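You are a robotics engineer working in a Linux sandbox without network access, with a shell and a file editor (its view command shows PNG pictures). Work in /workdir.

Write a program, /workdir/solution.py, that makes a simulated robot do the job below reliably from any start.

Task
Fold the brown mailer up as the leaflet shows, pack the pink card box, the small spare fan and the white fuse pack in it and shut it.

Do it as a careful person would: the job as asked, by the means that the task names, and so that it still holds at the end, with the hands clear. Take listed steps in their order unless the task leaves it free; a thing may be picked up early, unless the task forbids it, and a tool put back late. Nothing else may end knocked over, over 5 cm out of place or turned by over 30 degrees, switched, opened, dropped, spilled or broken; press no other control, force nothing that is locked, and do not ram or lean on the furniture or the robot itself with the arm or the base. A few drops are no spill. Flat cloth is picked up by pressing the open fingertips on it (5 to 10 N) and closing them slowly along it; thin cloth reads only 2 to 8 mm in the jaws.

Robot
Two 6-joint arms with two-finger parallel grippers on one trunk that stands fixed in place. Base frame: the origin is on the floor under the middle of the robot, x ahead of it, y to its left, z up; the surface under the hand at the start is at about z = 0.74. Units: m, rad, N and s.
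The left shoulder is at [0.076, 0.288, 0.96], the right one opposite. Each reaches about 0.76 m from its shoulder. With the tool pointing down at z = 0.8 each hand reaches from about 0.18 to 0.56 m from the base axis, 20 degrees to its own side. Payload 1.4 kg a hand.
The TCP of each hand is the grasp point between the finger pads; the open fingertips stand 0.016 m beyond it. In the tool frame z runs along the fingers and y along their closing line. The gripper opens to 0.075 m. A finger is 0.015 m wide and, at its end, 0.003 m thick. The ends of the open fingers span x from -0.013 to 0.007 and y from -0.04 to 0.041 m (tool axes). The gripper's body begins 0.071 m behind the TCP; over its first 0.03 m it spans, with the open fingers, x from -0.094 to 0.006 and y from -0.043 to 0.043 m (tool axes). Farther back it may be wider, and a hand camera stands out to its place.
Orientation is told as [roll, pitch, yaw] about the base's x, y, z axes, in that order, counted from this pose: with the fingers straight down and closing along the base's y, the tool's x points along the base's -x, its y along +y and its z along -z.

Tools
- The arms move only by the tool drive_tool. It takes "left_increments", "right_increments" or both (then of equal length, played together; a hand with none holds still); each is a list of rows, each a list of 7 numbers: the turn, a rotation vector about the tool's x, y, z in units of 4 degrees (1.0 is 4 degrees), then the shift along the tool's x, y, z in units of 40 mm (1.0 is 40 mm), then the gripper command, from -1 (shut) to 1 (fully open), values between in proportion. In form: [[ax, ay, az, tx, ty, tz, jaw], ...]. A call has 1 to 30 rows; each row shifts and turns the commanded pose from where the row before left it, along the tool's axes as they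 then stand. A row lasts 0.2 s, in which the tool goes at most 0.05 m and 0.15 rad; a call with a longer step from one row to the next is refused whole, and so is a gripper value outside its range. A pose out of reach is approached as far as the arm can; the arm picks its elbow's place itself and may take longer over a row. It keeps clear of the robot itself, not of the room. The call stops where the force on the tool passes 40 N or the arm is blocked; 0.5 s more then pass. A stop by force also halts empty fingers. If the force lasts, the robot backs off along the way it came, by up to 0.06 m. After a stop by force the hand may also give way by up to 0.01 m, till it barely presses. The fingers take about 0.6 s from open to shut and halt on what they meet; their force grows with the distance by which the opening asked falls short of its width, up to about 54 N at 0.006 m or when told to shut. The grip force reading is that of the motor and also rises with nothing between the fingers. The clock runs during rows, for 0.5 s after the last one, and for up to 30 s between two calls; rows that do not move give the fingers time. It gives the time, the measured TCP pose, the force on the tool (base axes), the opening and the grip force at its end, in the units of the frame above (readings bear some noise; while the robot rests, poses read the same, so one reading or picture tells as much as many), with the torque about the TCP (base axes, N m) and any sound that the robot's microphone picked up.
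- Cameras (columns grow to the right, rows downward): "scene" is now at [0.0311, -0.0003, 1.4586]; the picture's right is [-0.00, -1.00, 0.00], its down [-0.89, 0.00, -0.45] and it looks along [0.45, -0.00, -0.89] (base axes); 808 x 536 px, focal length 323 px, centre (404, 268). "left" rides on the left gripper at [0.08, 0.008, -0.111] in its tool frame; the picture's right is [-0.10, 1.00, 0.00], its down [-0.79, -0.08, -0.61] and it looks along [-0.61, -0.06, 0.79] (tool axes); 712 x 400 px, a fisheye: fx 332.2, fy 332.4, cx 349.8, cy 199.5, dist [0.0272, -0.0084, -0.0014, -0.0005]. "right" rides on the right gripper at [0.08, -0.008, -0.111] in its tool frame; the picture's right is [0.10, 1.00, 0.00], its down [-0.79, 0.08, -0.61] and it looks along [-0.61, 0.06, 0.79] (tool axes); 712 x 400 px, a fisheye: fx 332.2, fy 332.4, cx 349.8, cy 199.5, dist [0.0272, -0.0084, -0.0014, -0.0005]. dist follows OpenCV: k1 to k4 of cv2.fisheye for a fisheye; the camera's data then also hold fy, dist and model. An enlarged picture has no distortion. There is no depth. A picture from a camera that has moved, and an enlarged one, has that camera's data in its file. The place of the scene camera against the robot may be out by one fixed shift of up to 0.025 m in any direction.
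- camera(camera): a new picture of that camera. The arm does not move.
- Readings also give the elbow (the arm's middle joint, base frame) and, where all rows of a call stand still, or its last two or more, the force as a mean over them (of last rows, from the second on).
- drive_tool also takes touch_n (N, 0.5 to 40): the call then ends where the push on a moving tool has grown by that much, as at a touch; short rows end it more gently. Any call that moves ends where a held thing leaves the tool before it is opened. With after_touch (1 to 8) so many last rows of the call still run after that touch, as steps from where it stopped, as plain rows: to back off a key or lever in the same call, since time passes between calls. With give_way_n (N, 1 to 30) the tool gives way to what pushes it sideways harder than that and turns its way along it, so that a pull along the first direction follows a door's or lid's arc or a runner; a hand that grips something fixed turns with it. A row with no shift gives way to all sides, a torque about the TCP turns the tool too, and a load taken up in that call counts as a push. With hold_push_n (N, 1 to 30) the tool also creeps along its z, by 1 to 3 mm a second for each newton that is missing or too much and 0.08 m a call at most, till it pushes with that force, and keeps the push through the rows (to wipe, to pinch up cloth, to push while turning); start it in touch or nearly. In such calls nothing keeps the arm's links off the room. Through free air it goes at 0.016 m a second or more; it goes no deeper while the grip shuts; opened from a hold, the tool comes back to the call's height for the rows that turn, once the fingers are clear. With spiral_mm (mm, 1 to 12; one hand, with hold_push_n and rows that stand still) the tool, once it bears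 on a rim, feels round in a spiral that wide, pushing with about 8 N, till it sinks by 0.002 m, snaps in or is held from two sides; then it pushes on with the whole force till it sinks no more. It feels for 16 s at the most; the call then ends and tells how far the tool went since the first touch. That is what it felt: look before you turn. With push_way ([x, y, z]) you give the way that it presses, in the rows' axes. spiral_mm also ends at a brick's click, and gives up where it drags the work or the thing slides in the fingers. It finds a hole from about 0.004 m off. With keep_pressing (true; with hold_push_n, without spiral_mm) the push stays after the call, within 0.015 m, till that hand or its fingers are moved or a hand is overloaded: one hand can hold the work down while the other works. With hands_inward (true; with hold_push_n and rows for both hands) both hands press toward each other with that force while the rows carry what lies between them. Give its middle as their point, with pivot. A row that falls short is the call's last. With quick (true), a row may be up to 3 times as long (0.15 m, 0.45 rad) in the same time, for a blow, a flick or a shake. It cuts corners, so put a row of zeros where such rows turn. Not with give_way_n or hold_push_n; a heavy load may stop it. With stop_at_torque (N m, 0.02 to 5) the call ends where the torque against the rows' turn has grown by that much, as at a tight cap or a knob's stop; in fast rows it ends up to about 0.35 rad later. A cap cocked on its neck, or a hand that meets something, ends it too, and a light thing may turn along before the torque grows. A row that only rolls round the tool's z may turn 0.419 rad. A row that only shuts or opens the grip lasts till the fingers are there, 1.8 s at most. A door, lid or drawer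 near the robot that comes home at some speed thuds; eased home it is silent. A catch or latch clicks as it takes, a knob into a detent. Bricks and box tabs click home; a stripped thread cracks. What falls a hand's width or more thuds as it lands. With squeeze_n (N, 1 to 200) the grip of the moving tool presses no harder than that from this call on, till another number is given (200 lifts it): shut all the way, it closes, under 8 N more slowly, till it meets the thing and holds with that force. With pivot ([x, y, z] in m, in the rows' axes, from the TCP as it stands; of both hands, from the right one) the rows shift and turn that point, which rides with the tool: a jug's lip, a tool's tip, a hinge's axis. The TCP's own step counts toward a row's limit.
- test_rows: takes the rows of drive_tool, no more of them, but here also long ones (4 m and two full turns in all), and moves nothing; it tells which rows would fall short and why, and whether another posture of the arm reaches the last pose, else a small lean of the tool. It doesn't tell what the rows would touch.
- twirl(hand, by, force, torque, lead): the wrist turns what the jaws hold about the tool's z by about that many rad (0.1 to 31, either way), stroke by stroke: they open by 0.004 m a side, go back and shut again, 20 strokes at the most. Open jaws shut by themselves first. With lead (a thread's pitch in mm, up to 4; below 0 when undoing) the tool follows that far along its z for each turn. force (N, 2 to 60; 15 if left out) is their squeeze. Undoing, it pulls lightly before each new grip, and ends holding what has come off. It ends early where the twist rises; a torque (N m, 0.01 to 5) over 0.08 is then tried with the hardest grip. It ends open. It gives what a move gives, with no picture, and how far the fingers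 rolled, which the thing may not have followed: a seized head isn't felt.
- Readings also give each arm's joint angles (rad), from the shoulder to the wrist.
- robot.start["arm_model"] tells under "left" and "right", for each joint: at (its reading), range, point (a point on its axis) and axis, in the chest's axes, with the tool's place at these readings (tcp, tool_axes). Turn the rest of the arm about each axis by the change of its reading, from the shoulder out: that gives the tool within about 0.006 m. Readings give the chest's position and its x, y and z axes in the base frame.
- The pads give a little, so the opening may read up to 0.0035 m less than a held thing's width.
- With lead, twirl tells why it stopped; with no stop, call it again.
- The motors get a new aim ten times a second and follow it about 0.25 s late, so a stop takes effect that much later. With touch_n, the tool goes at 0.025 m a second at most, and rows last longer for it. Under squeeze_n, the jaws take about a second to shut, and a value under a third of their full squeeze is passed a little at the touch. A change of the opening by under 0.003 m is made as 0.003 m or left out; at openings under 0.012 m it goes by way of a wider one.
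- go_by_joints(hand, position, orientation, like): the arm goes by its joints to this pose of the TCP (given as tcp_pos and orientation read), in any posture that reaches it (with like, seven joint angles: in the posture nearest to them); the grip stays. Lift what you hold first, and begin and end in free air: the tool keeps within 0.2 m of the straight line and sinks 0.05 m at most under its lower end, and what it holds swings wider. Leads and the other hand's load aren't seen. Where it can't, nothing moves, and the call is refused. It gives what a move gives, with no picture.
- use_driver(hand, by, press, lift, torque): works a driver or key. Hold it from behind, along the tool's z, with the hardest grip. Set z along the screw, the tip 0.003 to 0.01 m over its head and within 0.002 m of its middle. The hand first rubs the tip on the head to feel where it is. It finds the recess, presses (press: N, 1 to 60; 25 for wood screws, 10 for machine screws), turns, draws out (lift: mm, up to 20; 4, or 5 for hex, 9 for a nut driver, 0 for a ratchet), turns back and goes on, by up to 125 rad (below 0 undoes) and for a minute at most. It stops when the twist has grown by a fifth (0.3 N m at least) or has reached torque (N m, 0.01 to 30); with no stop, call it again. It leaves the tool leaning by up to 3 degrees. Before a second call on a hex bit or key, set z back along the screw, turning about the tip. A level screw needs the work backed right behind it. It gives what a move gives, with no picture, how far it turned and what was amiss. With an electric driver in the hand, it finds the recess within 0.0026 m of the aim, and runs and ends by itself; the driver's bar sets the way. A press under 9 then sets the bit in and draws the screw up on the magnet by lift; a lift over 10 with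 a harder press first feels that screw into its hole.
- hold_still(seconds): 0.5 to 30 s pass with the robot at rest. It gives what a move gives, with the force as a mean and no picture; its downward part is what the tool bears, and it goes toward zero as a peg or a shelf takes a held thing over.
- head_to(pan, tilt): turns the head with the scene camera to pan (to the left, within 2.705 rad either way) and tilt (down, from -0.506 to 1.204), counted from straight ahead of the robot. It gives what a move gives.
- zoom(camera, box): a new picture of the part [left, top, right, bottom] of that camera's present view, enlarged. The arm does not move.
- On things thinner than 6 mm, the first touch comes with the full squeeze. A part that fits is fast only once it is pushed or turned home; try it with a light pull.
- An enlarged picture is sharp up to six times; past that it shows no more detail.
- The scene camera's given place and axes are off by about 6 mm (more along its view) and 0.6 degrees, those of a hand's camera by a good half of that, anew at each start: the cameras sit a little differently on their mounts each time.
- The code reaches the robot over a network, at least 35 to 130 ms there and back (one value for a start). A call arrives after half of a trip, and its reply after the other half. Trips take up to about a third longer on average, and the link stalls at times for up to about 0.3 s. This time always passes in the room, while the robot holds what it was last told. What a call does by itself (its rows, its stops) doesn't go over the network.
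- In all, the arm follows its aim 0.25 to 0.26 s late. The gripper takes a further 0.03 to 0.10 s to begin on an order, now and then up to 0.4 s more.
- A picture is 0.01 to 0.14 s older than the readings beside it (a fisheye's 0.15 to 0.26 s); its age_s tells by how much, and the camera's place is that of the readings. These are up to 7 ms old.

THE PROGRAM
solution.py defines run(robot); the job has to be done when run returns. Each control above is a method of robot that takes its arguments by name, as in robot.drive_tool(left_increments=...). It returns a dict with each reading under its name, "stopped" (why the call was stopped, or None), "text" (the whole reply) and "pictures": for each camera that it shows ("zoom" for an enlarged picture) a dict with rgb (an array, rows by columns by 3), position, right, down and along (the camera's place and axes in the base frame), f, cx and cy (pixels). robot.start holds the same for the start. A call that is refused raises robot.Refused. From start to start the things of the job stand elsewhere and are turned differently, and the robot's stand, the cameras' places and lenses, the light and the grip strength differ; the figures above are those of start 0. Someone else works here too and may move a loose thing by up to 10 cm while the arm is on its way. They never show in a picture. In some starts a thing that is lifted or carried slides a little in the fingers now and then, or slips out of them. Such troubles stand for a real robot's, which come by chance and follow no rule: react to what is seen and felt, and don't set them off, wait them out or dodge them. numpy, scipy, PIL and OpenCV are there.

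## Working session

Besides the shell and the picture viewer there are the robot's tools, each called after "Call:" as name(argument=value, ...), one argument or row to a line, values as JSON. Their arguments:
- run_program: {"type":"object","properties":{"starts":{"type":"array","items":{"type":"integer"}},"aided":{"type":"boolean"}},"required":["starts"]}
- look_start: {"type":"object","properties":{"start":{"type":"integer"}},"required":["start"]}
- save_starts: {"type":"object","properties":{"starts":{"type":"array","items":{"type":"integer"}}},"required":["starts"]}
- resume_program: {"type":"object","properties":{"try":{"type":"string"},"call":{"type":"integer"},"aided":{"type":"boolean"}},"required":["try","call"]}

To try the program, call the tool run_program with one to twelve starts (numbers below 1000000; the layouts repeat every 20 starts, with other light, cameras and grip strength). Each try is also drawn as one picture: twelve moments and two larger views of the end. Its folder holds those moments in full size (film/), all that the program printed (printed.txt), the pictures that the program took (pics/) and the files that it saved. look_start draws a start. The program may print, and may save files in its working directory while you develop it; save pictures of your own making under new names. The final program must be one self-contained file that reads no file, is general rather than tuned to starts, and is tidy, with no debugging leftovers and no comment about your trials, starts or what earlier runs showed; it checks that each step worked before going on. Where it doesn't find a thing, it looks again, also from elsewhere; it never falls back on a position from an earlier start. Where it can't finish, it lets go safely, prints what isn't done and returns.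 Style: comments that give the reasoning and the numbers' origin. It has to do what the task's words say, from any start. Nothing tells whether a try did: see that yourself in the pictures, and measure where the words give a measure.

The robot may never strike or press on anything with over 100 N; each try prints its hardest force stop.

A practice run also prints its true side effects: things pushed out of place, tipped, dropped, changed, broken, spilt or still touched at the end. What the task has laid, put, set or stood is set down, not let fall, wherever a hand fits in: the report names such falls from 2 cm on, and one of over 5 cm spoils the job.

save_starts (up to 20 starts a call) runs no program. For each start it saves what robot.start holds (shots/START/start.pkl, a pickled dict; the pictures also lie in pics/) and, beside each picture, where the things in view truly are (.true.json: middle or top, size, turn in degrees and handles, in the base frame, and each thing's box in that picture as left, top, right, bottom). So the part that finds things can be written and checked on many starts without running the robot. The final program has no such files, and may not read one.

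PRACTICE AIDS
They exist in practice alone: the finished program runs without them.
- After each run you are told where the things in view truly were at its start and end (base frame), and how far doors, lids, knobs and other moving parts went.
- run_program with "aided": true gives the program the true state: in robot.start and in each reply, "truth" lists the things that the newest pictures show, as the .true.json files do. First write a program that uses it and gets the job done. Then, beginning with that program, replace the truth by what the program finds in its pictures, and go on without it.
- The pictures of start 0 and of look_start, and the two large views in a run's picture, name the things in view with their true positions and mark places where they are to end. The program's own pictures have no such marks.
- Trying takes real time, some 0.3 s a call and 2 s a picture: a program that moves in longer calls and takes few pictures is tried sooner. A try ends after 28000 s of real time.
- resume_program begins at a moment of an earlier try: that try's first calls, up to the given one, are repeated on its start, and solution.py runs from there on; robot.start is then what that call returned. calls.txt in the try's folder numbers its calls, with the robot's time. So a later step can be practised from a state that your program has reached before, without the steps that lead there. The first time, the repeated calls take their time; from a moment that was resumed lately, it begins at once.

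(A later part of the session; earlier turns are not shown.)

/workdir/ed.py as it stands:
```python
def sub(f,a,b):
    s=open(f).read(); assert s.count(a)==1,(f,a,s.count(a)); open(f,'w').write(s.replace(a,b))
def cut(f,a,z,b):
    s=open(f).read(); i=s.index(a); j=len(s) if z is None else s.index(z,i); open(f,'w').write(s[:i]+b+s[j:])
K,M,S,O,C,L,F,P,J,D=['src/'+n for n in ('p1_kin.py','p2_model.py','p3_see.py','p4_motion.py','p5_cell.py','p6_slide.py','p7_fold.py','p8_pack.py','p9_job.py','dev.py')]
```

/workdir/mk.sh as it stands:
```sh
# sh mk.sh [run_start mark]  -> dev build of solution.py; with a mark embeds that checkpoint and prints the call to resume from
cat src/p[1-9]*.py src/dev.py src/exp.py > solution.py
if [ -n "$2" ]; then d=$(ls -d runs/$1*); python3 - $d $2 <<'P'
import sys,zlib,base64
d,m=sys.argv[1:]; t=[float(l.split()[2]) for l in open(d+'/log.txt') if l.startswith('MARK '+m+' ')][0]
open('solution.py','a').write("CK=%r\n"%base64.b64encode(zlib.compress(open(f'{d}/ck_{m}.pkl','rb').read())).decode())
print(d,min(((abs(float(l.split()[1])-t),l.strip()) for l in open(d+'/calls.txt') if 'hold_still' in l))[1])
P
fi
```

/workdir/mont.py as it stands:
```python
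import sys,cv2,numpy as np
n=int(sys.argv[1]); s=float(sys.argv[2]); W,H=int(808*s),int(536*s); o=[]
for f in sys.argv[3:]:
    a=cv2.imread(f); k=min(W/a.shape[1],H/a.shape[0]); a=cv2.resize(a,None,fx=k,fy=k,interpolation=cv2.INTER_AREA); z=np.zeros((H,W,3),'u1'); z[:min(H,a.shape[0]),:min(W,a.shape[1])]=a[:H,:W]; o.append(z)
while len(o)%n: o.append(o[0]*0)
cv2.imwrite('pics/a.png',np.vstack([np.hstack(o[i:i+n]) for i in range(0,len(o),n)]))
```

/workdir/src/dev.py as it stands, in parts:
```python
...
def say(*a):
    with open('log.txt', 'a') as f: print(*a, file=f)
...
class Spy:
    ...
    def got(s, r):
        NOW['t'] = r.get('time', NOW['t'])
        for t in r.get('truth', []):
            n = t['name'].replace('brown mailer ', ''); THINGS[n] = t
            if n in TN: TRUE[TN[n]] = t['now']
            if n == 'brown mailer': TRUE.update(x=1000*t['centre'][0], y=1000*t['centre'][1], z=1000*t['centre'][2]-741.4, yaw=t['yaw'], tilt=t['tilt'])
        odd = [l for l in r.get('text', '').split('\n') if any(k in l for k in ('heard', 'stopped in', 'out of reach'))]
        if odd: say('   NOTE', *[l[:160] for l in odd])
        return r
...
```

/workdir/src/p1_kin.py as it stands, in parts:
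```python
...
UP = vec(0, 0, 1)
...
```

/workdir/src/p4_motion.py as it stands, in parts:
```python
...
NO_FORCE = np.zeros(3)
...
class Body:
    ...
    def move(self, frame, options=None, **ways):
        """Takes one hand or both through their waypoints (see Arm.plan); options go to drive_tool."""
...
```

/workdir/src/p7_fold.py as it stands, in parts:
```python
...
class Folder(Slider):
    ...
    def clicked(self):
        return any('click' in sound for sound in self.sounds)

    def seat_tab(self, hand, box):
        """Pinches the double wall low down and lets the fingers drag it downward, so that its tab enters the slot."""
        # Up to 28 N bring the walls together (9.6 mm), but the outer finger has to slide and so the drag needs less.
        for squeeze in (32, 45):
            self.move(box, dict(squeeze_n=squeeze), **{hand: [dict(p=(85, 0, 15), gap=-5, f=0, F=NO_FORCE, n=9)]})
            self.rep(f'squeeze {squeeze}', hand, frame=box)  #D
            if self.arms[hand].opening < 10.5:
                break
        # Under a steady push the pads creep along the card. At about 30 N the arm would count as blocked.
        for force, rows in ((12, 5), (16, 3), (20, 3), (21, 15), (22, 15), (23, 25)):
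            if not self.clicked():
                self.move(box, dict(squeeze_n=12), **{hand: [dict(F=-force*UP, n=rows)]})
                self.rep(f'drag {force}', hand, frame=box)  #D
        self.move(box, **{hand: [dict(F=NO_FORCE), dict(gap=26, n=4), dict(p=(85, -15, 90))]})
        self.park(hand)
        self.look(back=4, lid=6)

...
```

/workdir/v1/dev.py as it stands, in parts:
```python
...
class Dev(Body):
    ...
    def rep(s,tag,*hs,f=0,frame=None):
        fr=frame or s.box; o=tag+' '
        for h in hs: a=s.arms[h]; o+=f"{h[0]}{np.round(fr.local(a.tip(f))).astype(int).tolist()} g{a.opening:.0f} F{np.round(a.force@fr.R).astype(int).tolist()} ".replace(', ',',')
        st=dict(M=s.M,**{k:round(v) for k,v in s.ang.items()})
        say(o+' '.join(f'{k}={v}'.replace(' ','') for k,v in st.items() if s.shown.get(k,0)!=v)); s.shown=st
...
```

Call:
resume_program(
  try="071_start12",
  call=380,
  aided=true,
)

```text
start 12: the program ran to its end; ended at 1104 s after 18 calls; force stops 0; side effects: spares box right side is still touched; spares box right inner is still touched; picture: runs/076_start12/film.png
truly, at the start (base frame, m): brown mailer middle [0.495, -0.156, 0.741], turned 31.0 degrees; pink card box middle [0.505, -0.424, 0.748], turned 88.0 degrees; brown mailer inside top [0.493, -0.153, 0.743], turned 31.0 degrees; small spare fan middle [0.351, 0.165, 0.748], turned -77.0 degrees; white fuse pack middle [0.404, -0.495, 0.748], turned 62.0 degrees; brown mailer left lid wing middle [0.324, -0.068, 0.741], turned to 0.0 degrees (shut 90.0, open 0.0); brown mailer tuck flap middle [0.369, 0.051, 0.741], turned to -0.0 degrees (shut 90.0, open 0.0); brown mailer lid middle [0.41, -0.016, 0.741], turned to -0.0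 degrees (shut 90.0, open 0.0); brown mailer left back ear middle [0.361, -0.142, 0.741], turned to 0.0 degrees (shut 90.0, open 0.0); brown mailer back wall middle [0.452, -0.085, 0.741], turned to -0.0 degrees (shut 90.0, open 0.0); brown mailer left inner wall middle [0.334, -0.254, 0.741], turned to -0.0 degrees (shut 90.0, open 0.0); brown mailer left wall top middle [0.363, -0.237, 0.741], turned to -0.0 degrees (shut 90.0, open 0.0); brown mailer left front ear middle [0.445, -0.282, 0.741], turned to -0.0 degrees (shut 90.0, open 0.0); brown mailer right lid wing middle [0.495, 0.036, 0.741], turned to 0.0 degrees (shut 90.0, open 0.0); brown mailer left outer wall middle [0.392, -0.218, 0.741], turned to -0.0 degrees (shut 90.0, open 0.0); brown mailer right back ear middle [0.545, -0.031, 0.741], turned to 0.0 degrees (shut 90.0, open 0.0)
truly, at the end (base frame, m): brown mailer middle [0.453, -0.06, 0.742], turned -81.0 degrees; pink card box middle [0.505, -0.424, 0.748], turned 88.0 degrees; brown mailer inside top [0.457, -0.059, 0.743], turned -81.0 degrees; small spare fan middle [0.404, 0.354, 0.748], turned -90.0 degrees; white fuse pack middle [0.404, -0.495, 0.748], turned 62.0 degrees; brown mailer right inner wall middle [0.466, -0.141, 0.775], turned to 96.7 degrees (shut 90.0, open 0.0); brown mailer right outer wall middle [0.467, -0.148, 0.773], turned to 89.7 degrees (shut 90.0, open 0.0); brown mailer right wall top middle [0.466, -0.144, 0.805], turned to 83.8 degrees (shut 90.0, open 0.0); brown mailer right front ear middle [0.437, -0.149, 0.772], turned to 89.5 degrees (shut 90.0, open 0.0); brown mailer front wall middle [0.402, -0.068, 0.773], turned to 88.8 degrees (shut 90.0, open 0.0); brown mailer right lid wing middle [0.539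, -0.148, 0.851], turned to 0.3 degrees (shut 90.0, open 0.0); brown mailer back wall middle [0.505, -0.052, 0.773], turned to 88.8 degrees (shut 90.0, open 0.0); brown mailer lid middle [0.524, -0.049, 0.851], turned to -20.9 degrees (shut 90.0, open 0.0); brown mailer left inner wall middle [0.441, 0.02, 0.777], turned to 108.2 degrees (shut 90.0, open 0.0); brown mailer left wall top middle [0.44, 0.024, 0.806], turned to 69.7 degrees (shut 90.0, open 0.0); brown mailer left front ear middle [0.411, 0.019, 0.773], turned to 89.5 degrees (shut 90.0, open 0.0)
truly, parts that move: brown mailer left lid wing turns from 90 (shut) to 0 (open) degrees: 0 at the start, -1.3 to 0 on the way, -1.3 at the end; brown mailer tuck flap turns from 90 (shut) to 0 (open) degrees: -0 at the start, -0 to -0 on the way, -0 at the end; brown mailer lid turns from 90 (shut) to 0 (open) degrees: -0 at the start, -21 to -0 on the way, -20.9 at the end; brown mailer left back ear turns from 90 (shut) to 0 (open) degrees: 0 at the start, 0 to 90 on the way, 89.5 at the end; brown mailer back wall turns from 90 (shut) to 0 (open) degrees: -0 at the start, -0 to 88.9 on the way, 88.8 at the end; brown mailer left inner wall turns from 90 (shut) to 0 (open) degrees: -0 at the start, -0 to 111.1 on the way, 108.2 at the end; brown mailer left wall top turns from 90 (shut) to 0 (open) degrees: -0 at the start, -0 to 98.1 on the way, 69.7 at the end; brown mailer left front ear turns from 90 (shut) to 0 (open) degrees: -0 at the start, -0 to 90.3 on the way, 89.5 at the end
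```

```bash
cd /workdir && cat > lg.sh <<'E'
# sh lg.sh RUN_start [from-pattern]
grep -v -e '   search' -e '   fit' -e ' lag \[' runs/$1/log.txt | cut -c1-${W:-210} | sed -n "/${2:-.}/,\$p"
E
sh lg.sh 076_start12
```

```text
1061 side up x=453 y=-60 z=2 yaw=-81 innerR=97 outerR=90 topR=84 feR=90 front=89 back=89 lid=-21 feL=90 beL=89 outerL=87 topL=4 innerL=3 beR=89
1065 roll 90 outerL=90 topL=78 innerL=10
1069 roll 160 topL=98 innerL=58
1073 squeeze 32 l[85,-1,12] g8.5 F[4,-2,1] topL=69 innerL=111
1074 drag 12 l[86,-4,9] g8.5 F[-1,0,-11] z=0
1076 drag 16 l[87,-4,8] g8.5 F[-2,1,-16] 
1077 drag 20 l[87,-5,8] g8.5 F[-1,1,-19] 
1080 drag 21 l[87,-5,7] g8.5 F[1,-1,-22] 
1084 drag 22 l[87,-5,7] g8.5 F[-1,1,-22] 
1090 drag 23 l[89,-6,6] g8.5 F[0,1,-23] 
   seen #2 wrong0 n152 x=454(+0.7~0.1) y=-62(-1.6~0.1) yaw=-82(-0.6~0.1) outerL=90(-0.2~0.3) topL=81(+11.3~10.0) innerL=99(-9.2~10.0) back=88(-0.9~0.6) lid=-18(+2.5~1.2)
```

```bash
cd /workdir && cat > e_.py <<'E'
from ed import *
cut(F,"        # Up to 28 N bring the walls","        self.move(box, **{hand: [dict(F=NO_FORCE), dict(gap=26",'''        # It takes up to 28 N to bring the walls together (9.6 mm). The outer finger has to slide in the drag, though,
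        # so the jaws then let go for a moment and close again lightly.
        self.move(box, dict(squeeze_n=36), **{hand: [dict(p=(85, 0, 17), gap=-5, f=0, F=NO_FORCE, n=9)]})
        self.rep('squeeze', hand, frame=box); say(NOW['grip'])  #D
        self.move(box, **{hand: [dict(gap=14, n=3)]})
        self.rep('ajar', hand, frame=box); say(NOW['grip'])  #D
        self.move(box, dict(squeeze_n=12), **{hand: [dict(gap=-5, n=7)]})
        self.rep('light', hand, frame=box); say(NOW['grip'])  #D
        # Under a steady push the pads creep along the card. At about 30 N the arm would count as blocked.
        for force, rows in ((12, 5), (16, 3), (20, 3), (21, 15), (22, 15), (23, 25)):
            if not self.clicked():
                self.move(box, **{hand: [dict(F=-force*UP, n=rows)]})
                self.rep(f'drag {force} {NOW["grip"]}', hand, frame=box)  #D
''')
sub(D,"        NOW['t'] = r.get('time', NOW['t'])\n","        NOW['t'] = r.get('time', NOW['t'])\n        if 'left_gripper_force' in r: NOW['grip'] = (r['left_gripper_force'], r['right_gripper_force'])\n")
E
python3 e_.py; sh mk.sh 071_start12 flapL
```

```text
runs/071_start12 380 1046.4 s hold_still
```

Call:
resume_program(
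  try="071_start12",
  call=380,
  aided=true,
)

```text
start 12: the program ran to its end; ended at 1537 s after 189 calls; force stops 0; side effects: none; picture: runs/077_start12/film.png
truly, at the start (base frame, m): brown mailer middle [0.495, -0.156, 0.741], turned 31.0 degrees; pink card box middle [0.505, -0.424, 0.748], turned 88.0 degrees; brown mailer inside top [0.493, -0.153, 0.743], turned 31.0 degrees; small spare fan middle [0.351, 0.165, 0.748], turned -77.0 degrees; white fuse pack middle [0.404, -0.495, 0.748], turned 62.0 degrees; brown mailer left lid wing middle [0.324, -0.068, 0.741], turned to 0.0 degrees (shut 90.0, open 0.0); brown mailer tuck flap middle [0.369, 0.051, 0.741], turned to -0.0 degrees (shut 90.0, open 0.0); brown mailer lid middle [0.41, -0.016, 0.741], turned to -0.0 degrees (shut 90.0, open 0.0); brown mailer left back ear middle [0.361, -0.142, 0.741], turned to 0.0 degrees (shut 90.0, open 0.0); brown mailer back wall middle [0.452, -0.085, 0.741], turned to -0.0 degrees (shut 90.0, open 0.0); brown mailer left inner wall middle [0.334, -0.254, 0.741], turned to -0.0 degrees (shut 90.0, open 0.0); brown mailer left wall top middle [0.363, -0.237, 0.741], turned to -0.0 degrees (shut 90.0, open 0.0); brown mailer left front ear middle [0.445, -0.282, 0.741], turned to -0.0 degrees (shut 90.0, open 0.0); brown mailer right lid wing middle [0.495, 0.036, 0.741], turned to 0.0 degrees (shut 90.0, open 0.0); brown mailer left outer wall middle [0.392, -0.218, 0.741], turned to -0.0 degrees (shut 90.0, open 0.0); brown mailer right back ear middle [0.545, -0.031, 0.741], turned to 0.0 degrees (shut 90.0, open 0.0)
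truly, at the end (base frame, m): brown mailer middle [0.459, 0.006, 0.741], turned -131.0 degrees; pink card box middle [0.454, -0.001, 0.751], turned 140.0 degrees; brown mailer inside top [0.462, 0.004, 0.743], turned -131.0 degrees; small spare fan middle [0.489, 0.038, 0.751], turned 51.0 degrees; white fuse pack middle [0.422, -0.037, 0.751], turned 138.0 degrees
truly, parts that move: brown mailer left lid wing turns from 90 (shut) to 0 (open) degrees: 0 at the start, -1.3 to 146.8 on the way, 89.1 at the end; brown mailer tuck flap turns from 90 (shut) to 0 (open) degrees: -0 at the start, -1.5 to 125.1 on the way, 88.1 at the end; brown mailer lid turns from 90 (shut) to 0 (open) degrees: -0 at the start, -33.5 to 91.5 on the way, 91.5 at the end; brown mailer left back ear turns from 90 (shut) to 0 (open) degrees: 0 at the start, 0 to 90 on the way, 89.5 at the end; brown mailer back wall turns from 90 (shut) to 0 (open) degrees: -0 at the start, -0 to 91.2 on the way, 91.2 at the end; brown mailer left inner wall turns from 90 (shut) to 0 (open) degrees: -0 at the start, -0 to 109.7 on the way, 97.3 at the end; brown mailer left wall top turns from 90 (shut) to 0 (open) degrees: -0 at the start, -0 to 98.3 on the way, 82 at the end; brown mailer left front ear turns from 90 (shut) to 0 (open) degrees: -0 at the start, -0 to 90.3 on the way, 89.5 at the end
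```

```bash
cd /workdir && sh lg.sh 077_start12
```

```text
1061 side up x=453 y=-60 z=2 yaw=-81 innerR=97 outerR=90 topR=84 feR=90 front=89 back=89 lid=-21 feL=90 beL=89 outerL=87 topL=4 innerL=3 beR=89
1065 roll 90 outerL=90 topL=78 innerL=10
1069 roll 160 z=0 topL=98 innerL=58
1072 squeeze l[85,3,17] g8.7 F[3,-3,1] topL=70 innerL=110
(29.5, 53.8)
1074 ajar l[84,2,17] g13.8 F[0,0,0] 
(0.0, 53.7)
1076 light l[84,2,17] g9.0 F[0,-1,0] 
(17.5, 53.9)
1078 drag 12 (17.5, 54.3) l[85,0,14] g9.0 F[0,0,-12] 
1079 drag 16 (17.7, 54.1) l[86,-1,13] g9.0 F[3,-2,-17] topL=72 innerL=108
1080 drag 20 (18.1, 53.6) l[87,-1,12] g9.0 F[-1,1,-19] topL=77 innerL=103
   NOTE heard: click
1084 drag 21 (18.5, 54.2) l[87,-3,10] g9.0 F[0,0,-21] topL=81 innerL=100
   seen #2 wrong0 n153 x=454(+0.6~0.1) y=-62(-1.5~0.1) yaw=-82(-0.6~0.1) outerL=90(-0.0~0.3) topL=81(+0.4~10.0) innerL=99(+0.3~10.0) back=88(-0.9~0.6) lid=-18(+2.5~1.2)
MARK s7 1099.2
== 7 pack the pink card box
   seen #3 wrong0 n155 x=454(+0.5~0.1) y=-62(-1.5~0.1) yaw=-82(-0.6~0.1)
   seen #4 wrong0 n197 x=454(+0.2~0.1) y=-61(-1.5~0.1) yaw=-81(-0.5~0.1)
   seen #5 wrong0 n125 x=454(-0.1~0.1) y=-61(-0.5~0.1) yaw=-82(-0.5~0.1)
1123 pinched wall l[-55,-50,28] g2.3 F[1,1,0] x=456
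1125 carried l[-55,-51,29] g2.3 F[0,0,-2] x=461 y=-20 yaw=-90
   held [461.6 -22.1 -90.2]
   seen #6 wrong0 n134 x=462(+1.2~0.1) y=-21(-1.0~0.1) yaw=-90(-0.1~0.1) back=89(-0.5~0.4) lid=-21(+0.4~1.0)
   item pink [ 504.2 -426.4   87.5] err [-0.8 -2.4] -0.5 true z 0.0 tilt 0 in box 
   item pink [ 504.8 -427.7   87.3] err [-0.2 -3.7] -0.7 true z 0.0 tilt 0 in box 
1156 grip pink r[407,41,28] g44.4 F[-1,1,2] 
1163 grip pink r[168,-32,34] g44.4 F[0,-1,1] 
   seen #10 wrong0 n189 x=462(-0.2~0.1) y=-21(-1.3~0.1) yaw=-90(-0.0~0.1)
1168 grip pink r[8,0,77] g44.4 F[-4,5,1] 
1171 grip pink r[10,0,6] g44.4 F[0,0,-1] 
   item pink [464.8 -32.1 179.6] err [ 3.8 -3.1] -1.4 true z 3.0 tilt 0 in box [ 7.7 -0.8]
   seen #12 wrong0 n184 x=462(-0.3~0.1) y=-21(-1.3~0.1) yaw=-90(-0.0~0.1)
MARK s8 1187.6
== 8 pack the small spare fan
   seen #13 wrong0 n190 x=462(-0.3~0.1) y=-21(-1.4~0.1) yaw=-90(-0.0~0.1)
   item black [406.2 353.7  -0.2] err [ 2.2 -0.3] -0.2 true z 0.0 tilt 0 in box 
   item black [408.5 353.4   0. ] err [ 4.5 -0.6] 0.0 true z 0.0 tilt 0 in box 
1204 grip black l[-374,-54,30] g49.5 F[0,-1,2] 
1212 grip black l[-165,-31,30] g49.5 F[-1,0,1] 
   seen #17 wrong0 n171 x=462(-0.3~0.1) y=-21(-1.2~0.1) yaw=-90(-0.2~0.1)
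1216 grip black l[-43,1,74] g49.5 F[1,2,0] 
1219 grip black l[-42,5,4] g49.5 F[2,1,0] 
   item black None
   seen #19 wrong0 n184 x=462(+0.3~0.1) y=-21(-1.1~0.1) yaw=-90(-0.3~0.1)
MARK s9 1236.3
== 9 pack the white fuse pack
   seen #20 wrong0 n188 x=462(+0.3~0.1) y=-21(-1.1~0.1) yaw=-90(-0.3~0.1)
   item white [ 402.4 -497.4   61.2] err [-1.6 -2.4] -0.8 true z 0.0 tilt 0 in box 
   item white [ 404.2 -498.    61.6] err [ 0.2 -3. ] -0.4 true z 0.0 tilt 0 in box 
1251 grip white r[475,-58,30] g54.5 F[-1,0,2] 
1256 grip white r[169,-32,31] g54.5 F[2,-4,1] 
   seen #24 wrong0 n186 x=462(+0.3~0.1) y=-21(-1.0~0.1) yaw=-90(-0.2~0.1)
1260 grip white r[54,0,77] g54.5 F[1,0,0] 
1263 grip white r[57,1,5] g54.5 F[-2,1,-1] 
   item white None
   seen #26 wrong0 n199 x=463(+0.3~0.1) y=-21(-1.4~0.1) yaw=-90(-0.6~0.1)
MARK s10 1279.1
== 10 fold the left wing
   seen #27 wrong0 n191 x=463(+0.4~0.1) y=-21(-1.4~0.1) yaw=-90(-0.6~0.1)
   seen #28 wrong0 n159 x=463(+0.5~0.1) y=-22(-1.5~0.1) yaw=-90(-0.5~0.1)
1291 pinched wall r[58,-52,29] g2.3 F[-2,1,-2] x=463 innerR=96 innerL=98
1293 carried r[55,-51,30] g2.3 F[0,2,-1] x=454 y=-8 yaw=-72
   held [455.6 -12.7 -72.2]
   seen #29 wrong0 n152 x=454(+0.4~0.1) y=-9(-1.3~0.1) yaw=-72(-0.4~0.1) back=89(-0.5~0.4) lid=-20(+1.1~0.7)
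1310 sweep 30 f1.5 l[119,44,111] g0.0 F[0,-4,3] front=91 back=91 wingL=21
1312 sweep 60 f1.9 l[101,22,114] g0.0 F[-1,-3,0] wingL=58
1314 sweep 90 f1.4 l[81,26,121] g0.0 F[-2,0,3] lid=-16 wingL=85
1316 sweep 120 f1.2 l[59,34,122] g0.0 F[-5,3,-2] lid=-23 wingL=117
1317 sweep 140 f0.9 l[47,41,116] g0.0 F[-5,4,-1] lid=-25 wingL=134
1318 sweep 156 f0.8 l[40,49,113] g0.0 F[-3,2,0] lid=-27 wingL=147
   seen #30 wrong0 n158 x=454(+0.4~0.1) y=-10(-1.5~0.1) yaw=-72(-0.3~0.1) wingL=91(+4.7~9.2) lid=-22(+1.1~0.4)
MARK s11 1338.1
== 11 fold the right wing
   seen #31 wrong0 n197 x=454(+0.3~0.1) y=-10(-1.4~0.1) yaw=-72(-0.4~0.1)
   seen #32 wrong0 n121 x=454(-0.0~0.1) y=-9(-0.3~0.1) yaw=-73(-0.6~0.1)
1364 pinched wall l[-54,-52,25] g2.1 F[3,1,0] back=89 lid=-22 wingL=86
1366 carried l[-55,-51,27] g2.1 F[0,0,-1] x=451 y=11 yaw=-107
   held [ 453.6   11.  -108. ]
   seen #33 wrong0 n166 x=453(+1.8~0.1) y=10(-1.0~0.1) yaw=-108(-0.7~0.1) back=90(+0.4~0.6) lid=-25(-2.3~1.2)
1383 sweep 30 f1.5 r[119,45,113] g0.0 F[0,-6,4] wingR=18
1385 sweep 60 f1.9 r[106,25,117] g0.0 F[0,-4,3] wingR=51
1387 sweep 90 f2.4 r[81,25,126] g0.0 F[-3,3,2] wingR=88 lid=-16
1389 sweep 120 f1.9 r[60,38,130] g0.0 F[-3,2,0] wingR=120 lid=-24
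1391 sweep 140 f1.2 r[49,45,121] g0.0 F[-4,4,-1] wingR=137 lid=-26
1392 sweep 156 f1.0 r[42,53,116] g0.0 F[-3,3,0] wingR=151
   seen #34 wrong0 n156 x=452(+0.9~0.1) y=11(-1.1~0.1) yaw=-108(+0.4~0.1) wingR=90(+2.0~9.1) lid=-24(-1.9~0.3)
MARK s12 1412.8
== 12 bend the tuck
1416 carried l[-56,-51,26] g2.1 F[-2,5,-1] x=463 y=2 yaw=-131 wingR=88 lid=-22
   held [ 463.9    1.3 -131.3]
   seen #35 wrong0 n190 x=464(+0.5~0.1) y=1(-0.8~0.1) yaw=-131(+0.0~0.1) back=89(-0.0~0.4) lid=-23(-1.0~0.7)
   seen #36 wrong0 n202 x=464(+0.6~0.1) y=2(-1.5~0.1) yaw=-131(-0.1~0.1) lid=-22(+0.4~0.4) tuck=-3(-3.4~1.4)
   seen #37 wrong0 n200 x=464(+0.6~0.1) y=1(-1.5~0.1) yaw=-131(-0.2~0.1)
1446 pinched tuck r[28,101,171] g2.1 F[-3,2,-1] lid=-24 tuck=-2
1449 tuck 30 y=0 lid=-11 tuck=18
1452 tuck 90 y=3 lid=-28 tuck=90
1454 tuck 124 x=461 z=2 tilt=2 lid=-34 tuck=125
1464 lid preset x=459 y=6 z=0 tilt=0 back=91 lid=29 tuck=55
   seen #38 wrong0 n199 x=459(+1.1~0.1) y=6(-1.3~0.1) yaw=-131(-0.4~0.1) lid=9(+2.6~0.1) tuck=70(-1.0~1.1)
MARK s13 1486.9
== 13 shut the lid
   seen #39 wrong0 n208 x=459(+0.9~0.1) y=6(-1.3~0.1) yaw=-131(-0.5~0.1)
1503 lid (38, np.float64(72.55711258244578)) [-1. -5. -1.] lid=31 tuck=84
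1504 lid (40, 95) [-1. -6. -1.] lid=38 tuck=99 wingL=88
1506 lid (42, 116) [-1. -5. -3.] lid=40 tuck=112
1507 lid (52, 116) [-2. -4. -4.] lid=51
1509 lid (60, 116) [-2. -7. -4.] lid=58 tuck=120
1510 lid (68, 113) [ -2. -10.  -5.] lid=64 tuck=118
1514 pressed r[18,-7,63] g58.4 F[-2,2,-10] front=89 lid=92 tuck=88
MARK s14 1537.0
```

View /workdir/runs/077_start12/film.png

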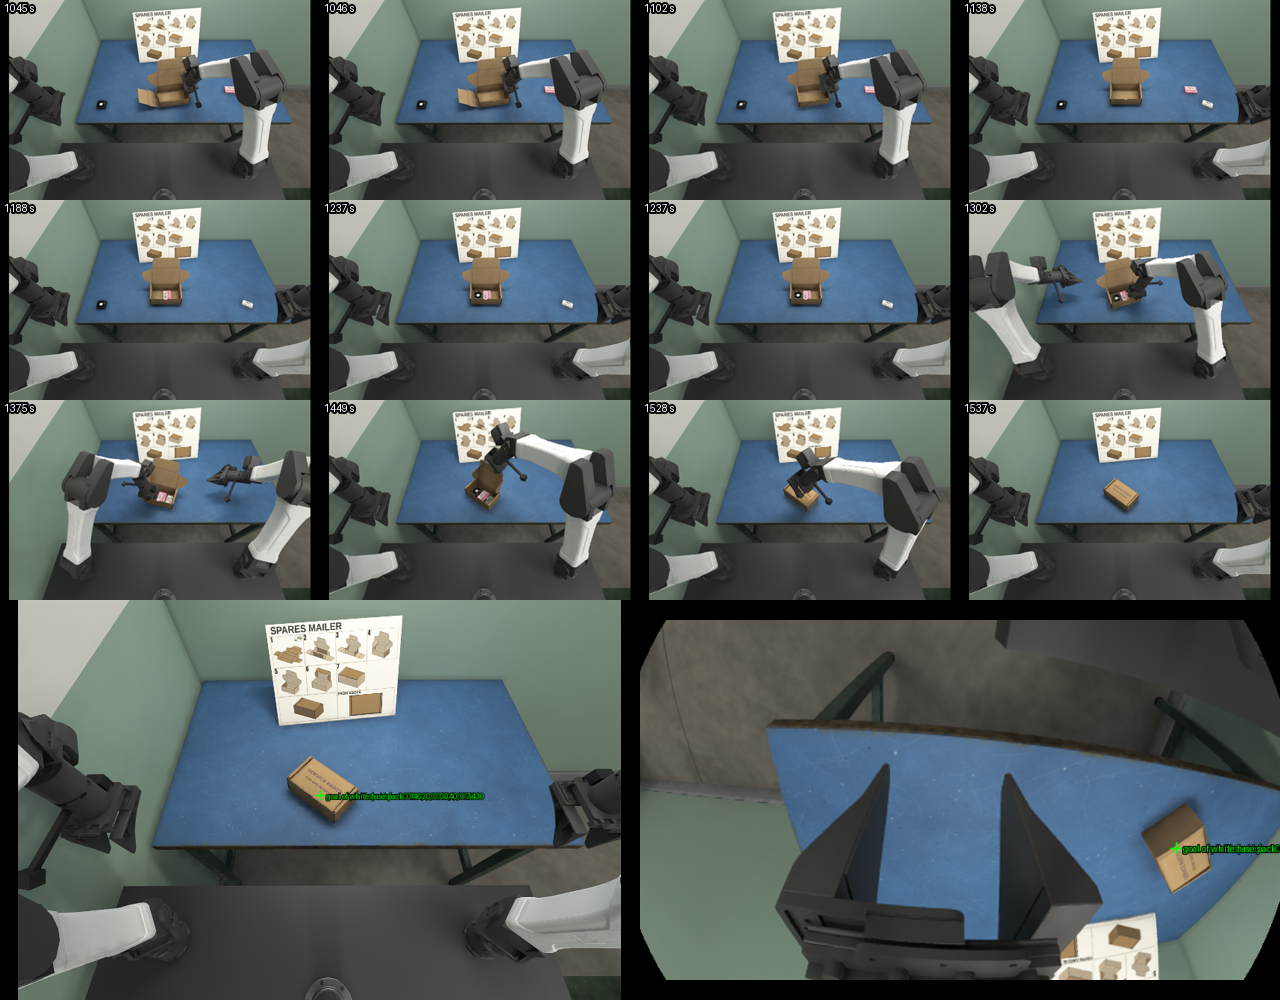

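```bash
cd /workdir && cat src/p3_see.py; sed -n 1,200p off.py | cut -c1-220 | head -16
```

```text
# ------------------------------------------------------------------------------------------ seeing

CELL = 3.0
MAP = np.stack(np.meshgrid(np.arange(-60, 1000, CELL), np.arange(-750, 750, CELL), TABLE, indexing='ij'), -1)[:, :, 0]


def told_camera(picture):
    R = Rotation.from_matrix(np.c_[picture['right'], picture['down'], picture['along']]).as_matrix()
    return Frame(1000*np.array(picture['position']), R)


class View:
    """A picture with its camera.

    'warm', (R - B)/(R + B), hardly changes with light or shade: it is about -0.32 on the blue table,
    0.21 on the card and near 0 on whatever is grey or white. 'tone' is the same but goes to 0 on black.
    """

    def __init__(self, picture, camera):
        self.camera, self.dist = camera, picture.get('dist')
        self.focal = vec(picture['f'], picture.get('fy', picture['f']))
        self.centre = vec(picture['cx'], picture['cy']) - 0.5*(self.dist is None)
        R, G, B = cv2.split(cv2.GaussianBlur(picture['rgb'].astype('f4'), (0, 0), 0.8))
        self.rgb = picture['rgb']  #D
        self.size = vec(*R.shape[::-1])
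        self.warm, green = (R - B)/(R + B + 10), (2*G - R - B)/(R + 2*G + B + 20)
        light = np.median((R + B)[self.warm < -0.24]) if (self.warm < -0.24).any() else 180
        self.tone = (R - B)/(np.maximum(R + B, 0.8*light) + 10)
        self.blue = (self.warm < -0.17) & (R + B > 0.3*light)
        self.card = (self.warm > 0.11) & (green > -0.04) & (R + B > 30)
        self.colours = dict(pink=(green < -0.05) & (self.warm > 0) & (R + B > 0.7*light),
                            white=(abs(self.warm) < 0.09) & (abs(green) < 0.035) & (R + B > 1.4*light),
                            black=(R + B < 0.55*light) & (abs(self.tone) < 0.08))

    def project(self, points, camera=None):
        p = (camera or self.camera).local(points)
        if self.dist is None:
            return self.centre + self.focal*p[..., :2]/np.maximum(p[..., 2:], 1)
        r = np.hypot(p[..., 0], p[..., 1]) + 1e-9
        t = np.arctan2(r, p[..., 2])
        bent = t*np.polyval([*self.dist[::-1], 1], np.minimum(t, 1.3)**2)
        return self.centre + self.focal*p[..., :2]*(bent/r)[..., None]

    def sample(self, image, uv):
        uv = uv.astype('f4')
        return cv2.remap(image.astype('f4'), uv[..., 0], uv[..., 1], cv2.INTER_LINEAR)

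    def from_above(self, image, height=0):
        """The image laid onto a level plane at that height over the table, on the grid MAP."""
        return self.sample(image, self.project(MAP + height*UP))

    def silhouette(self, solids):
        mask = np.zeros(self.warm.shape, 'u1')
        for plate, frame in solids:
            uv = self.project(frame.point(plate.corners)).clip(-4000, 4000)
            cv2.fillConvexPoly(mask, cv2.convexHull(np.round(16*uv).astype('i4')), 1, shift=4)
        return mask


def edge_points(solids):
    return np.vstack([frame.point(plate.points) for plate, frame in solids])


def fit_outline(view, image, least, place, x, spread, reaches):
    """Least squares on the places where a model's outline meets the blue table.

    place(x) gives the solids and the camera; x is drawn toward its first value within spread. The
    image is above 'least' on the model. Each pass looks 'reach' pixels across the outline. Returns x,
    its information matrix, and which of the outline's points in the picture were found.
    """
    first = x = vec(*x)
    spread = vec(*spread)
    for reach_px in reaches:
        solids, camera = place(x)
        points, eye = edge_points(solids), camera.origin

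        def hidden(at):
            return np.any([plate.hit(frame, eye, at) for plate, frame in solids], 0)

        # A point of an edge is on the outline if a ray just beside it misses every plate.
        side = np.cross(np.vstack([plate.ways @ frame.R.T for plate, frame in solids]), points - eye)
        side /= np.linalg.norm(side, axis=1)[:, None] + 1e-9
        side[hidden(points + 2*side)] *= -1
        uv = view.project(points, camera)
        use = ~hidden(points + 2*side) & ~hidden(points + 0.3*side) & ((uv > 4) & (uv < view.size - 5)).all(1)
        if use.sum() < 8:
            return first, np.diag(spread**-2), np.zeros(1, bool)
        points, side, uv = points[use], side[use], uv[use]
        along = view.project(points + 1e-3*np.cross(points - eye, side), camera) - uv
        across = along[:, ::-1]*(1, -1)/np.linalg.norm(along, axis=1)[:, None]
        across *= np.sign((across*(view.project(points + side, camera) - uv)).sum(1))[:, None]
        steps = np.arange(-reach_px - 3, reach_px + 3.1, 0.5)
        line = view.sample(image, uv[:, None] + across[:, None]*steps[:, None])
        inside, outside, drop = line[:, :-10], line[:, 10:], line[:, 3:-7] - line[:, 7:-3]
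        good = (inside > least) & (outside < -0.17) & (inside - outside > 0.14) & (drop > 0.05)
        i, k = np.arange(len(uv)), 1 + np.argmax((drop*good/(1 + 0.5*(steps[5:-5]/reach_px)**2))[:, 1:-1], 1)
        good, a, b, c = good[i, k], drop[i, k - 1], drop[i, k], drop[i, k + 1]
        found = steps[k + 5] + 0.5*np.clip(0.5*(a - c)/np.minimum(a - 2*b + c, -1e-6), -1, 1)
        J = np.zeros((len(uv), len(x)))
        for j, h in enumerate(np.diag(1e-3*spread)):
            moved, moved_camera = place(x + h)
            J[:, j] = ((view.project(edge_points(moved)[use], moved_camera) - uv)*across).sum(1)/h[j]
        step = np.zeros(len(x))
        for scale in np.geomspace(reach_px, max(reach_px/4, 1.2), 8):
            # Points that disagree by more than the scale lose their weight.
            weight = good/(1 + ((found - J @ step)/scale)**2)**2/scale**2
            information = J.T @ (J*weight[:, None]) + np.diag(spread**-2)
            step = np.linalg.solve(information, J.T @ (weight*found) + (first - x)/spread**2)
        x = x + step
    return x, information, good & (abs(found - J @ step) < 1.5)


def fit_camera(view, state, spread):
    """Where the camera truly stood, from the outline of the mailer; spread is (mm, rad)."""
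    solids = mailer_solids(state)
    x, information, found = fit_outline(view, view.warm, 0.08, lambda x: (solids, view.camera.nudged(x)),
                                        np.zeros(6), np.repeat(spread, 3), (24, 14, 8, 4, 3))
    return view.camera.nudged(x), information, found


def fit_mailer(view, state, spread):
    """The state that fits best, varying only what spread names, and how well each value is now known."""
    def full(x):
        return {**state, **dict(zip(spread, x))}

    x, information, found = fit_outline(view, view.warm, 0.08, lambda x: (mailer_solids(full(x)), view.camera),
                                        [state.get(k, 0) for k in spread], spread.values(), (40, 22, 12, 7, 4, 3))
    return full(x), dict(zip(spread, np.diag(np.linalg.inv(information))**0.5)), found


def misfit(view, state, table):
    """The area (mm²) where the table shows though the mailer should be there, or card though it should not."""
    box = on_table(state['x'], state['y'], state['yaw'])
    pixel = view.camera.local(box.origin)[2]/view.focal[0]
    mask = view.silhouette(mailer_solids(state))
    outside = cv2.distanceTransform(1 - mask, cv2.DIST_L2, 3)*pixel
    inside = cv2.distanceTransform(mask, cv2.DIST_L2, 3)*pixel
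    # The floor and the leaflet's drawings are brownish too, so stray card counts only against the table's top.
    top = view.silhouette([block((table.edge + 8, 900), (-450, 450), (TABLE - 1, TABLE))]) > view.silhouette([table.leaflet])
    wrong = view.blue & (inside > 3) | view.card & top & (outside > 3) & (outside < 80)
    return cv2.morphologyEx(wrong.astype('u1'), cv2.MORPH_OPEN, np.ones((3, 3), 'u1')).sum()*pixel**2


def stencil(polygons):
    """Convex polygons (x, y about the origin) drawn on MAP's grid, with the origin in the middle."""
    n = int(max(abs(p).max() for p in polygons)/CELL) + 6
    image = np.zeros((2*n + 1, 2*n + 1), 'u1')
    for p in polygons:
        cv2.fillConvexPoly(image, cv2.convexHull(np.round(16*(n + p[:, ::-1]/CELL)).astype('i4')), 1, shift=4)
    return image.astype('f4')


def summed(image, kernel):
    return cv2.filter2D(image, -1, kernel, borderType=cv2.BORDER_CONSTANT)


def best_match(score, yaws, near=None, within=np.inf):
    """The pose (x, y, yaw) at which the map score(yaw) is highest, and its value there."""
    too_far = 0 if near is None else 1e6*(np.linalg.norm(MAP[..., :2] - near[:2], axis=2) > within)
    best = (None, -np.inf)
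    for yaw in yaws:
        total = score(yaw) - too_far
        i = np.unravel_index(np.argmax(total), total.shape)
        if total[i] > best[1]:
            best = (vec(*MAP[i][:2], yaw), total[i])
    return best


def search_mailer(view, state, turned, within):
    """A rough pose near the given one, by matching the shadow that the mailer would throw from the camera."""
    image, eye, at = view.from_above(view.card*1. - view.blue), view.camera.origin, vec(state['x'], state['y'])

    def score(yaw):
        rays = [frame.point(plate.corners) - eye for plate, frame in mailer_solids({**state, 'yaw': yaw})]
        kernel = stencil([(eye + r*(TABLE - eye[2])/r[:, 2:])[:, :2] - at for r in rays])
        return summed(image, kernel)/kernel.sum()

    (x, y, yaw), share = best_match(score, state['yaw'] + np.arange(-turned, turned + 1, 4), at, within)
    return {**state, 'x': x, 'y': y, 'yaw': wrap(yaw)}, share


def search_item(view, item, spheres, near=None, within=np.inf):
    """A rough pose of a thing, or None: a patch of its colour and size with blue or card round it.

    Parts of the arms are black and white too, so what their spheres hide is left out.
    """
    own, ground = view.from_above(view.colours[item.colour], 12), view.from_above(view.blue | view.card, 12)
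    eye = view.camera.origin
    for *centre, radius in spheres[spheres[:, 2] < eye[2] - 60]:
        k = (TABLE + 12 - eye[2])/(centre[2] - eye[2])
        row, column = ((eye + k*(centre - eye) - MAP[0, 0])[:2]/CELL).astype(int).tolist()
        cv2.circle(own, (column, row), int(k*(radius + 4)/CELL), 0, -1)

    def score(yaw):
        inner, outer = (stencil([rectangle(*np.add(item.size, d)) @ rz(yaw)[:2, :2].T]) for d in (-4, 30))
        rim = outer - cv2.erode(outer, np.ones((5, 5), 'u1'))
        # Labels and the fan's hub cover up to half of the top, so that much of the colour is enough.
        return np.minimum.reduce([np.minimum(summed(own, inner)/inner.sum()*4, 1),
                                  1 - summed(ground, inner)/inner.sum(), summed(ground, rim)/rim.sum()*1.2]) \
            + 0.2*summed(own - ground, inner)/inner.sum()

    pose, value = best_match(score, range(0, 180, 10), near, within)
    say('   search', item.colour, pose, round(value, 2))  #D
    return pose if value > 0.75 else None


def fit_item(view, item, pose):
    """Its exact pose from its outline, or None if too little of that is found."""
    image = np.where(view.card, -0.3, view.tone)  # the card counts as table here
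    pose, _, found = fit_outline(view, image, -0.1, lambda x: ([item.solid(x)], view.camera),
                                 pose, (10, 10, 12), (20, 12, 7, 4, 3))
    say('   fit', item.colour, pose, round(found.mean(), 2))  #D
    return pose if found.mean() > 0.4 else None


class Table:
    """Its near edge (x), its ends (|y|), where its top is bare, and the leaflet that stands on it."""

    def __init__(self, view):
        x, y, square = MAP[:, 0, 0], MAP[0, :, 1], np.ones((5, 5), 'u1')
        self.bare = cv2.morphologyEx((view.from_above(view.blue) > 0.5).astype('u1'), cv2.MORPH_OPEN, square)
        seen = self.bare.sum(0)*CELL > 60
        if seen.sum()*CELL < 400:
            raise Trouble('the table is not in sight')
        self.ends = {'right': -y[seen][0], 'left': y[seen][-1]}
        # The blank may cover the edge over a stretch, so the edge is where the blue begins soonest.
        begins = x[self.bare.argmax(0)[seen]] - CELL/2
        self.edge = np.median(begins[begins < np.percentile(begins, 15) + 10])
        paper = (view.from_above(view.colours['white']) > 0.5) & (x > self.edge + 280)[:, None] & (abs(y) < 450)
        _, labels, stats, _ = cv2.connectedComponentsWithStats(
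            cv2.morphologyEx(paper.astype('u1'), cv2.MORPH_CLOSE, square))
        # Laid onto the table, the leaflet's picture begins at its foot and covers all that lies under it.
        wide = np.isin(labels, 1 + np.flatnonzero(stats[1:, cv2.CC_STAT_WIDTH]*CELL > 150))
        self.leaflet = prism(cv2.approxPolyDP(cv2.convexHull(MAP[wide][:, :2].astype('f4')), 4, True)[:, 0],
                             TABLE, 1100) if wide.any() else block((self.edge + 400, 1200), (-750, 750), (TABLE, 1100))

    def solids(self):
        """A wall may stand close to either end."""
        walls = [block((-200, 1200), SIDE[hand]*vec(end + 20, 1200), (0, 2000)) for hand, end in self.ends.items()]
        return [STAND, block((self.edge, 1200), (-750, 750), (TABLE - 40, TABLE + 5)), self.leaflet, *walls]


# offline harness: the program with a kinematic stand-in for the robot
import glob,json,subprocess
exec(''.join(open(f).read() for f in sorted(glob.glob('src/p[1-9]*.py'))+['src/dev.py']))
LAY=pickle.load(open('lay.pkl','rb'))
def say(*a): print(*a)
def load(f):
    p={k:np.array(v) if isinstance(v,list) else v for k,v in json.load(open(f[:-4]+'.json')).items()}; p['rgb']=cv2.imread(f)[...,::-1].copy(); return p
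def overlay(view,solids,im=None,col=(255,0,0)):
    im=view.rgb.copy() if im is None else im
    for p,f in solids:
        n=len(p.corners)//2
        for C in (p.corners[:n],p.corners[n:])[:1+(p.offsets[-1]>3)]:
            Q=f.point(np.vstack([np.linspace(a,b,5) for a,b in zip(C,np.roll(C,-1,0))]))
            cv2.polylines(im,[np.round(view.project(Q).clip(-2000,2000)*16).astype('i4')],True,col,1,cv2.LINE_AA,4)
    return im
def montage(ims,n=3,s=0.6,name='pics/a.png'):
```

```bash
cd /workdir && ls runs/077_start12/pics | grep png | tr '\n' ' '
```

```text
437_scene.png 454_zoom.png 456_zoom.png 461_zoom.png 464_zoom.png 467_zoom.png 472_scene.png 473_zoom.png 477_right.png 481_zoom.png 487_right.png 491_zoom.png 493_zoom.png 494_scene.png 495_zoom.png 498_left.png 503_zoom.png 509_left.png 513_zoom.png 515_zoom.png 516_scene.png 517_zoom.png 520_right.png 524_zoom.png 530_right.png 534_zoom.png 536_zoom.png 539_zoom.png 542_zoom.png 558_zoom.png 564_zoom.png 567_zoom.png 570_zoom.png 586_zoom.png 589_zoom.png 594_zoom.png 597_zoom.png 611_zoom.png 615_zoom.png 
```

```bash
cd /workdir && python3 mont.py 3 0.6 runs/077_start12/pics/{491_zoom,513_zoom,534_zoom,509_left,530_right,611_zoom}.png
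```

```text
(no output)
```

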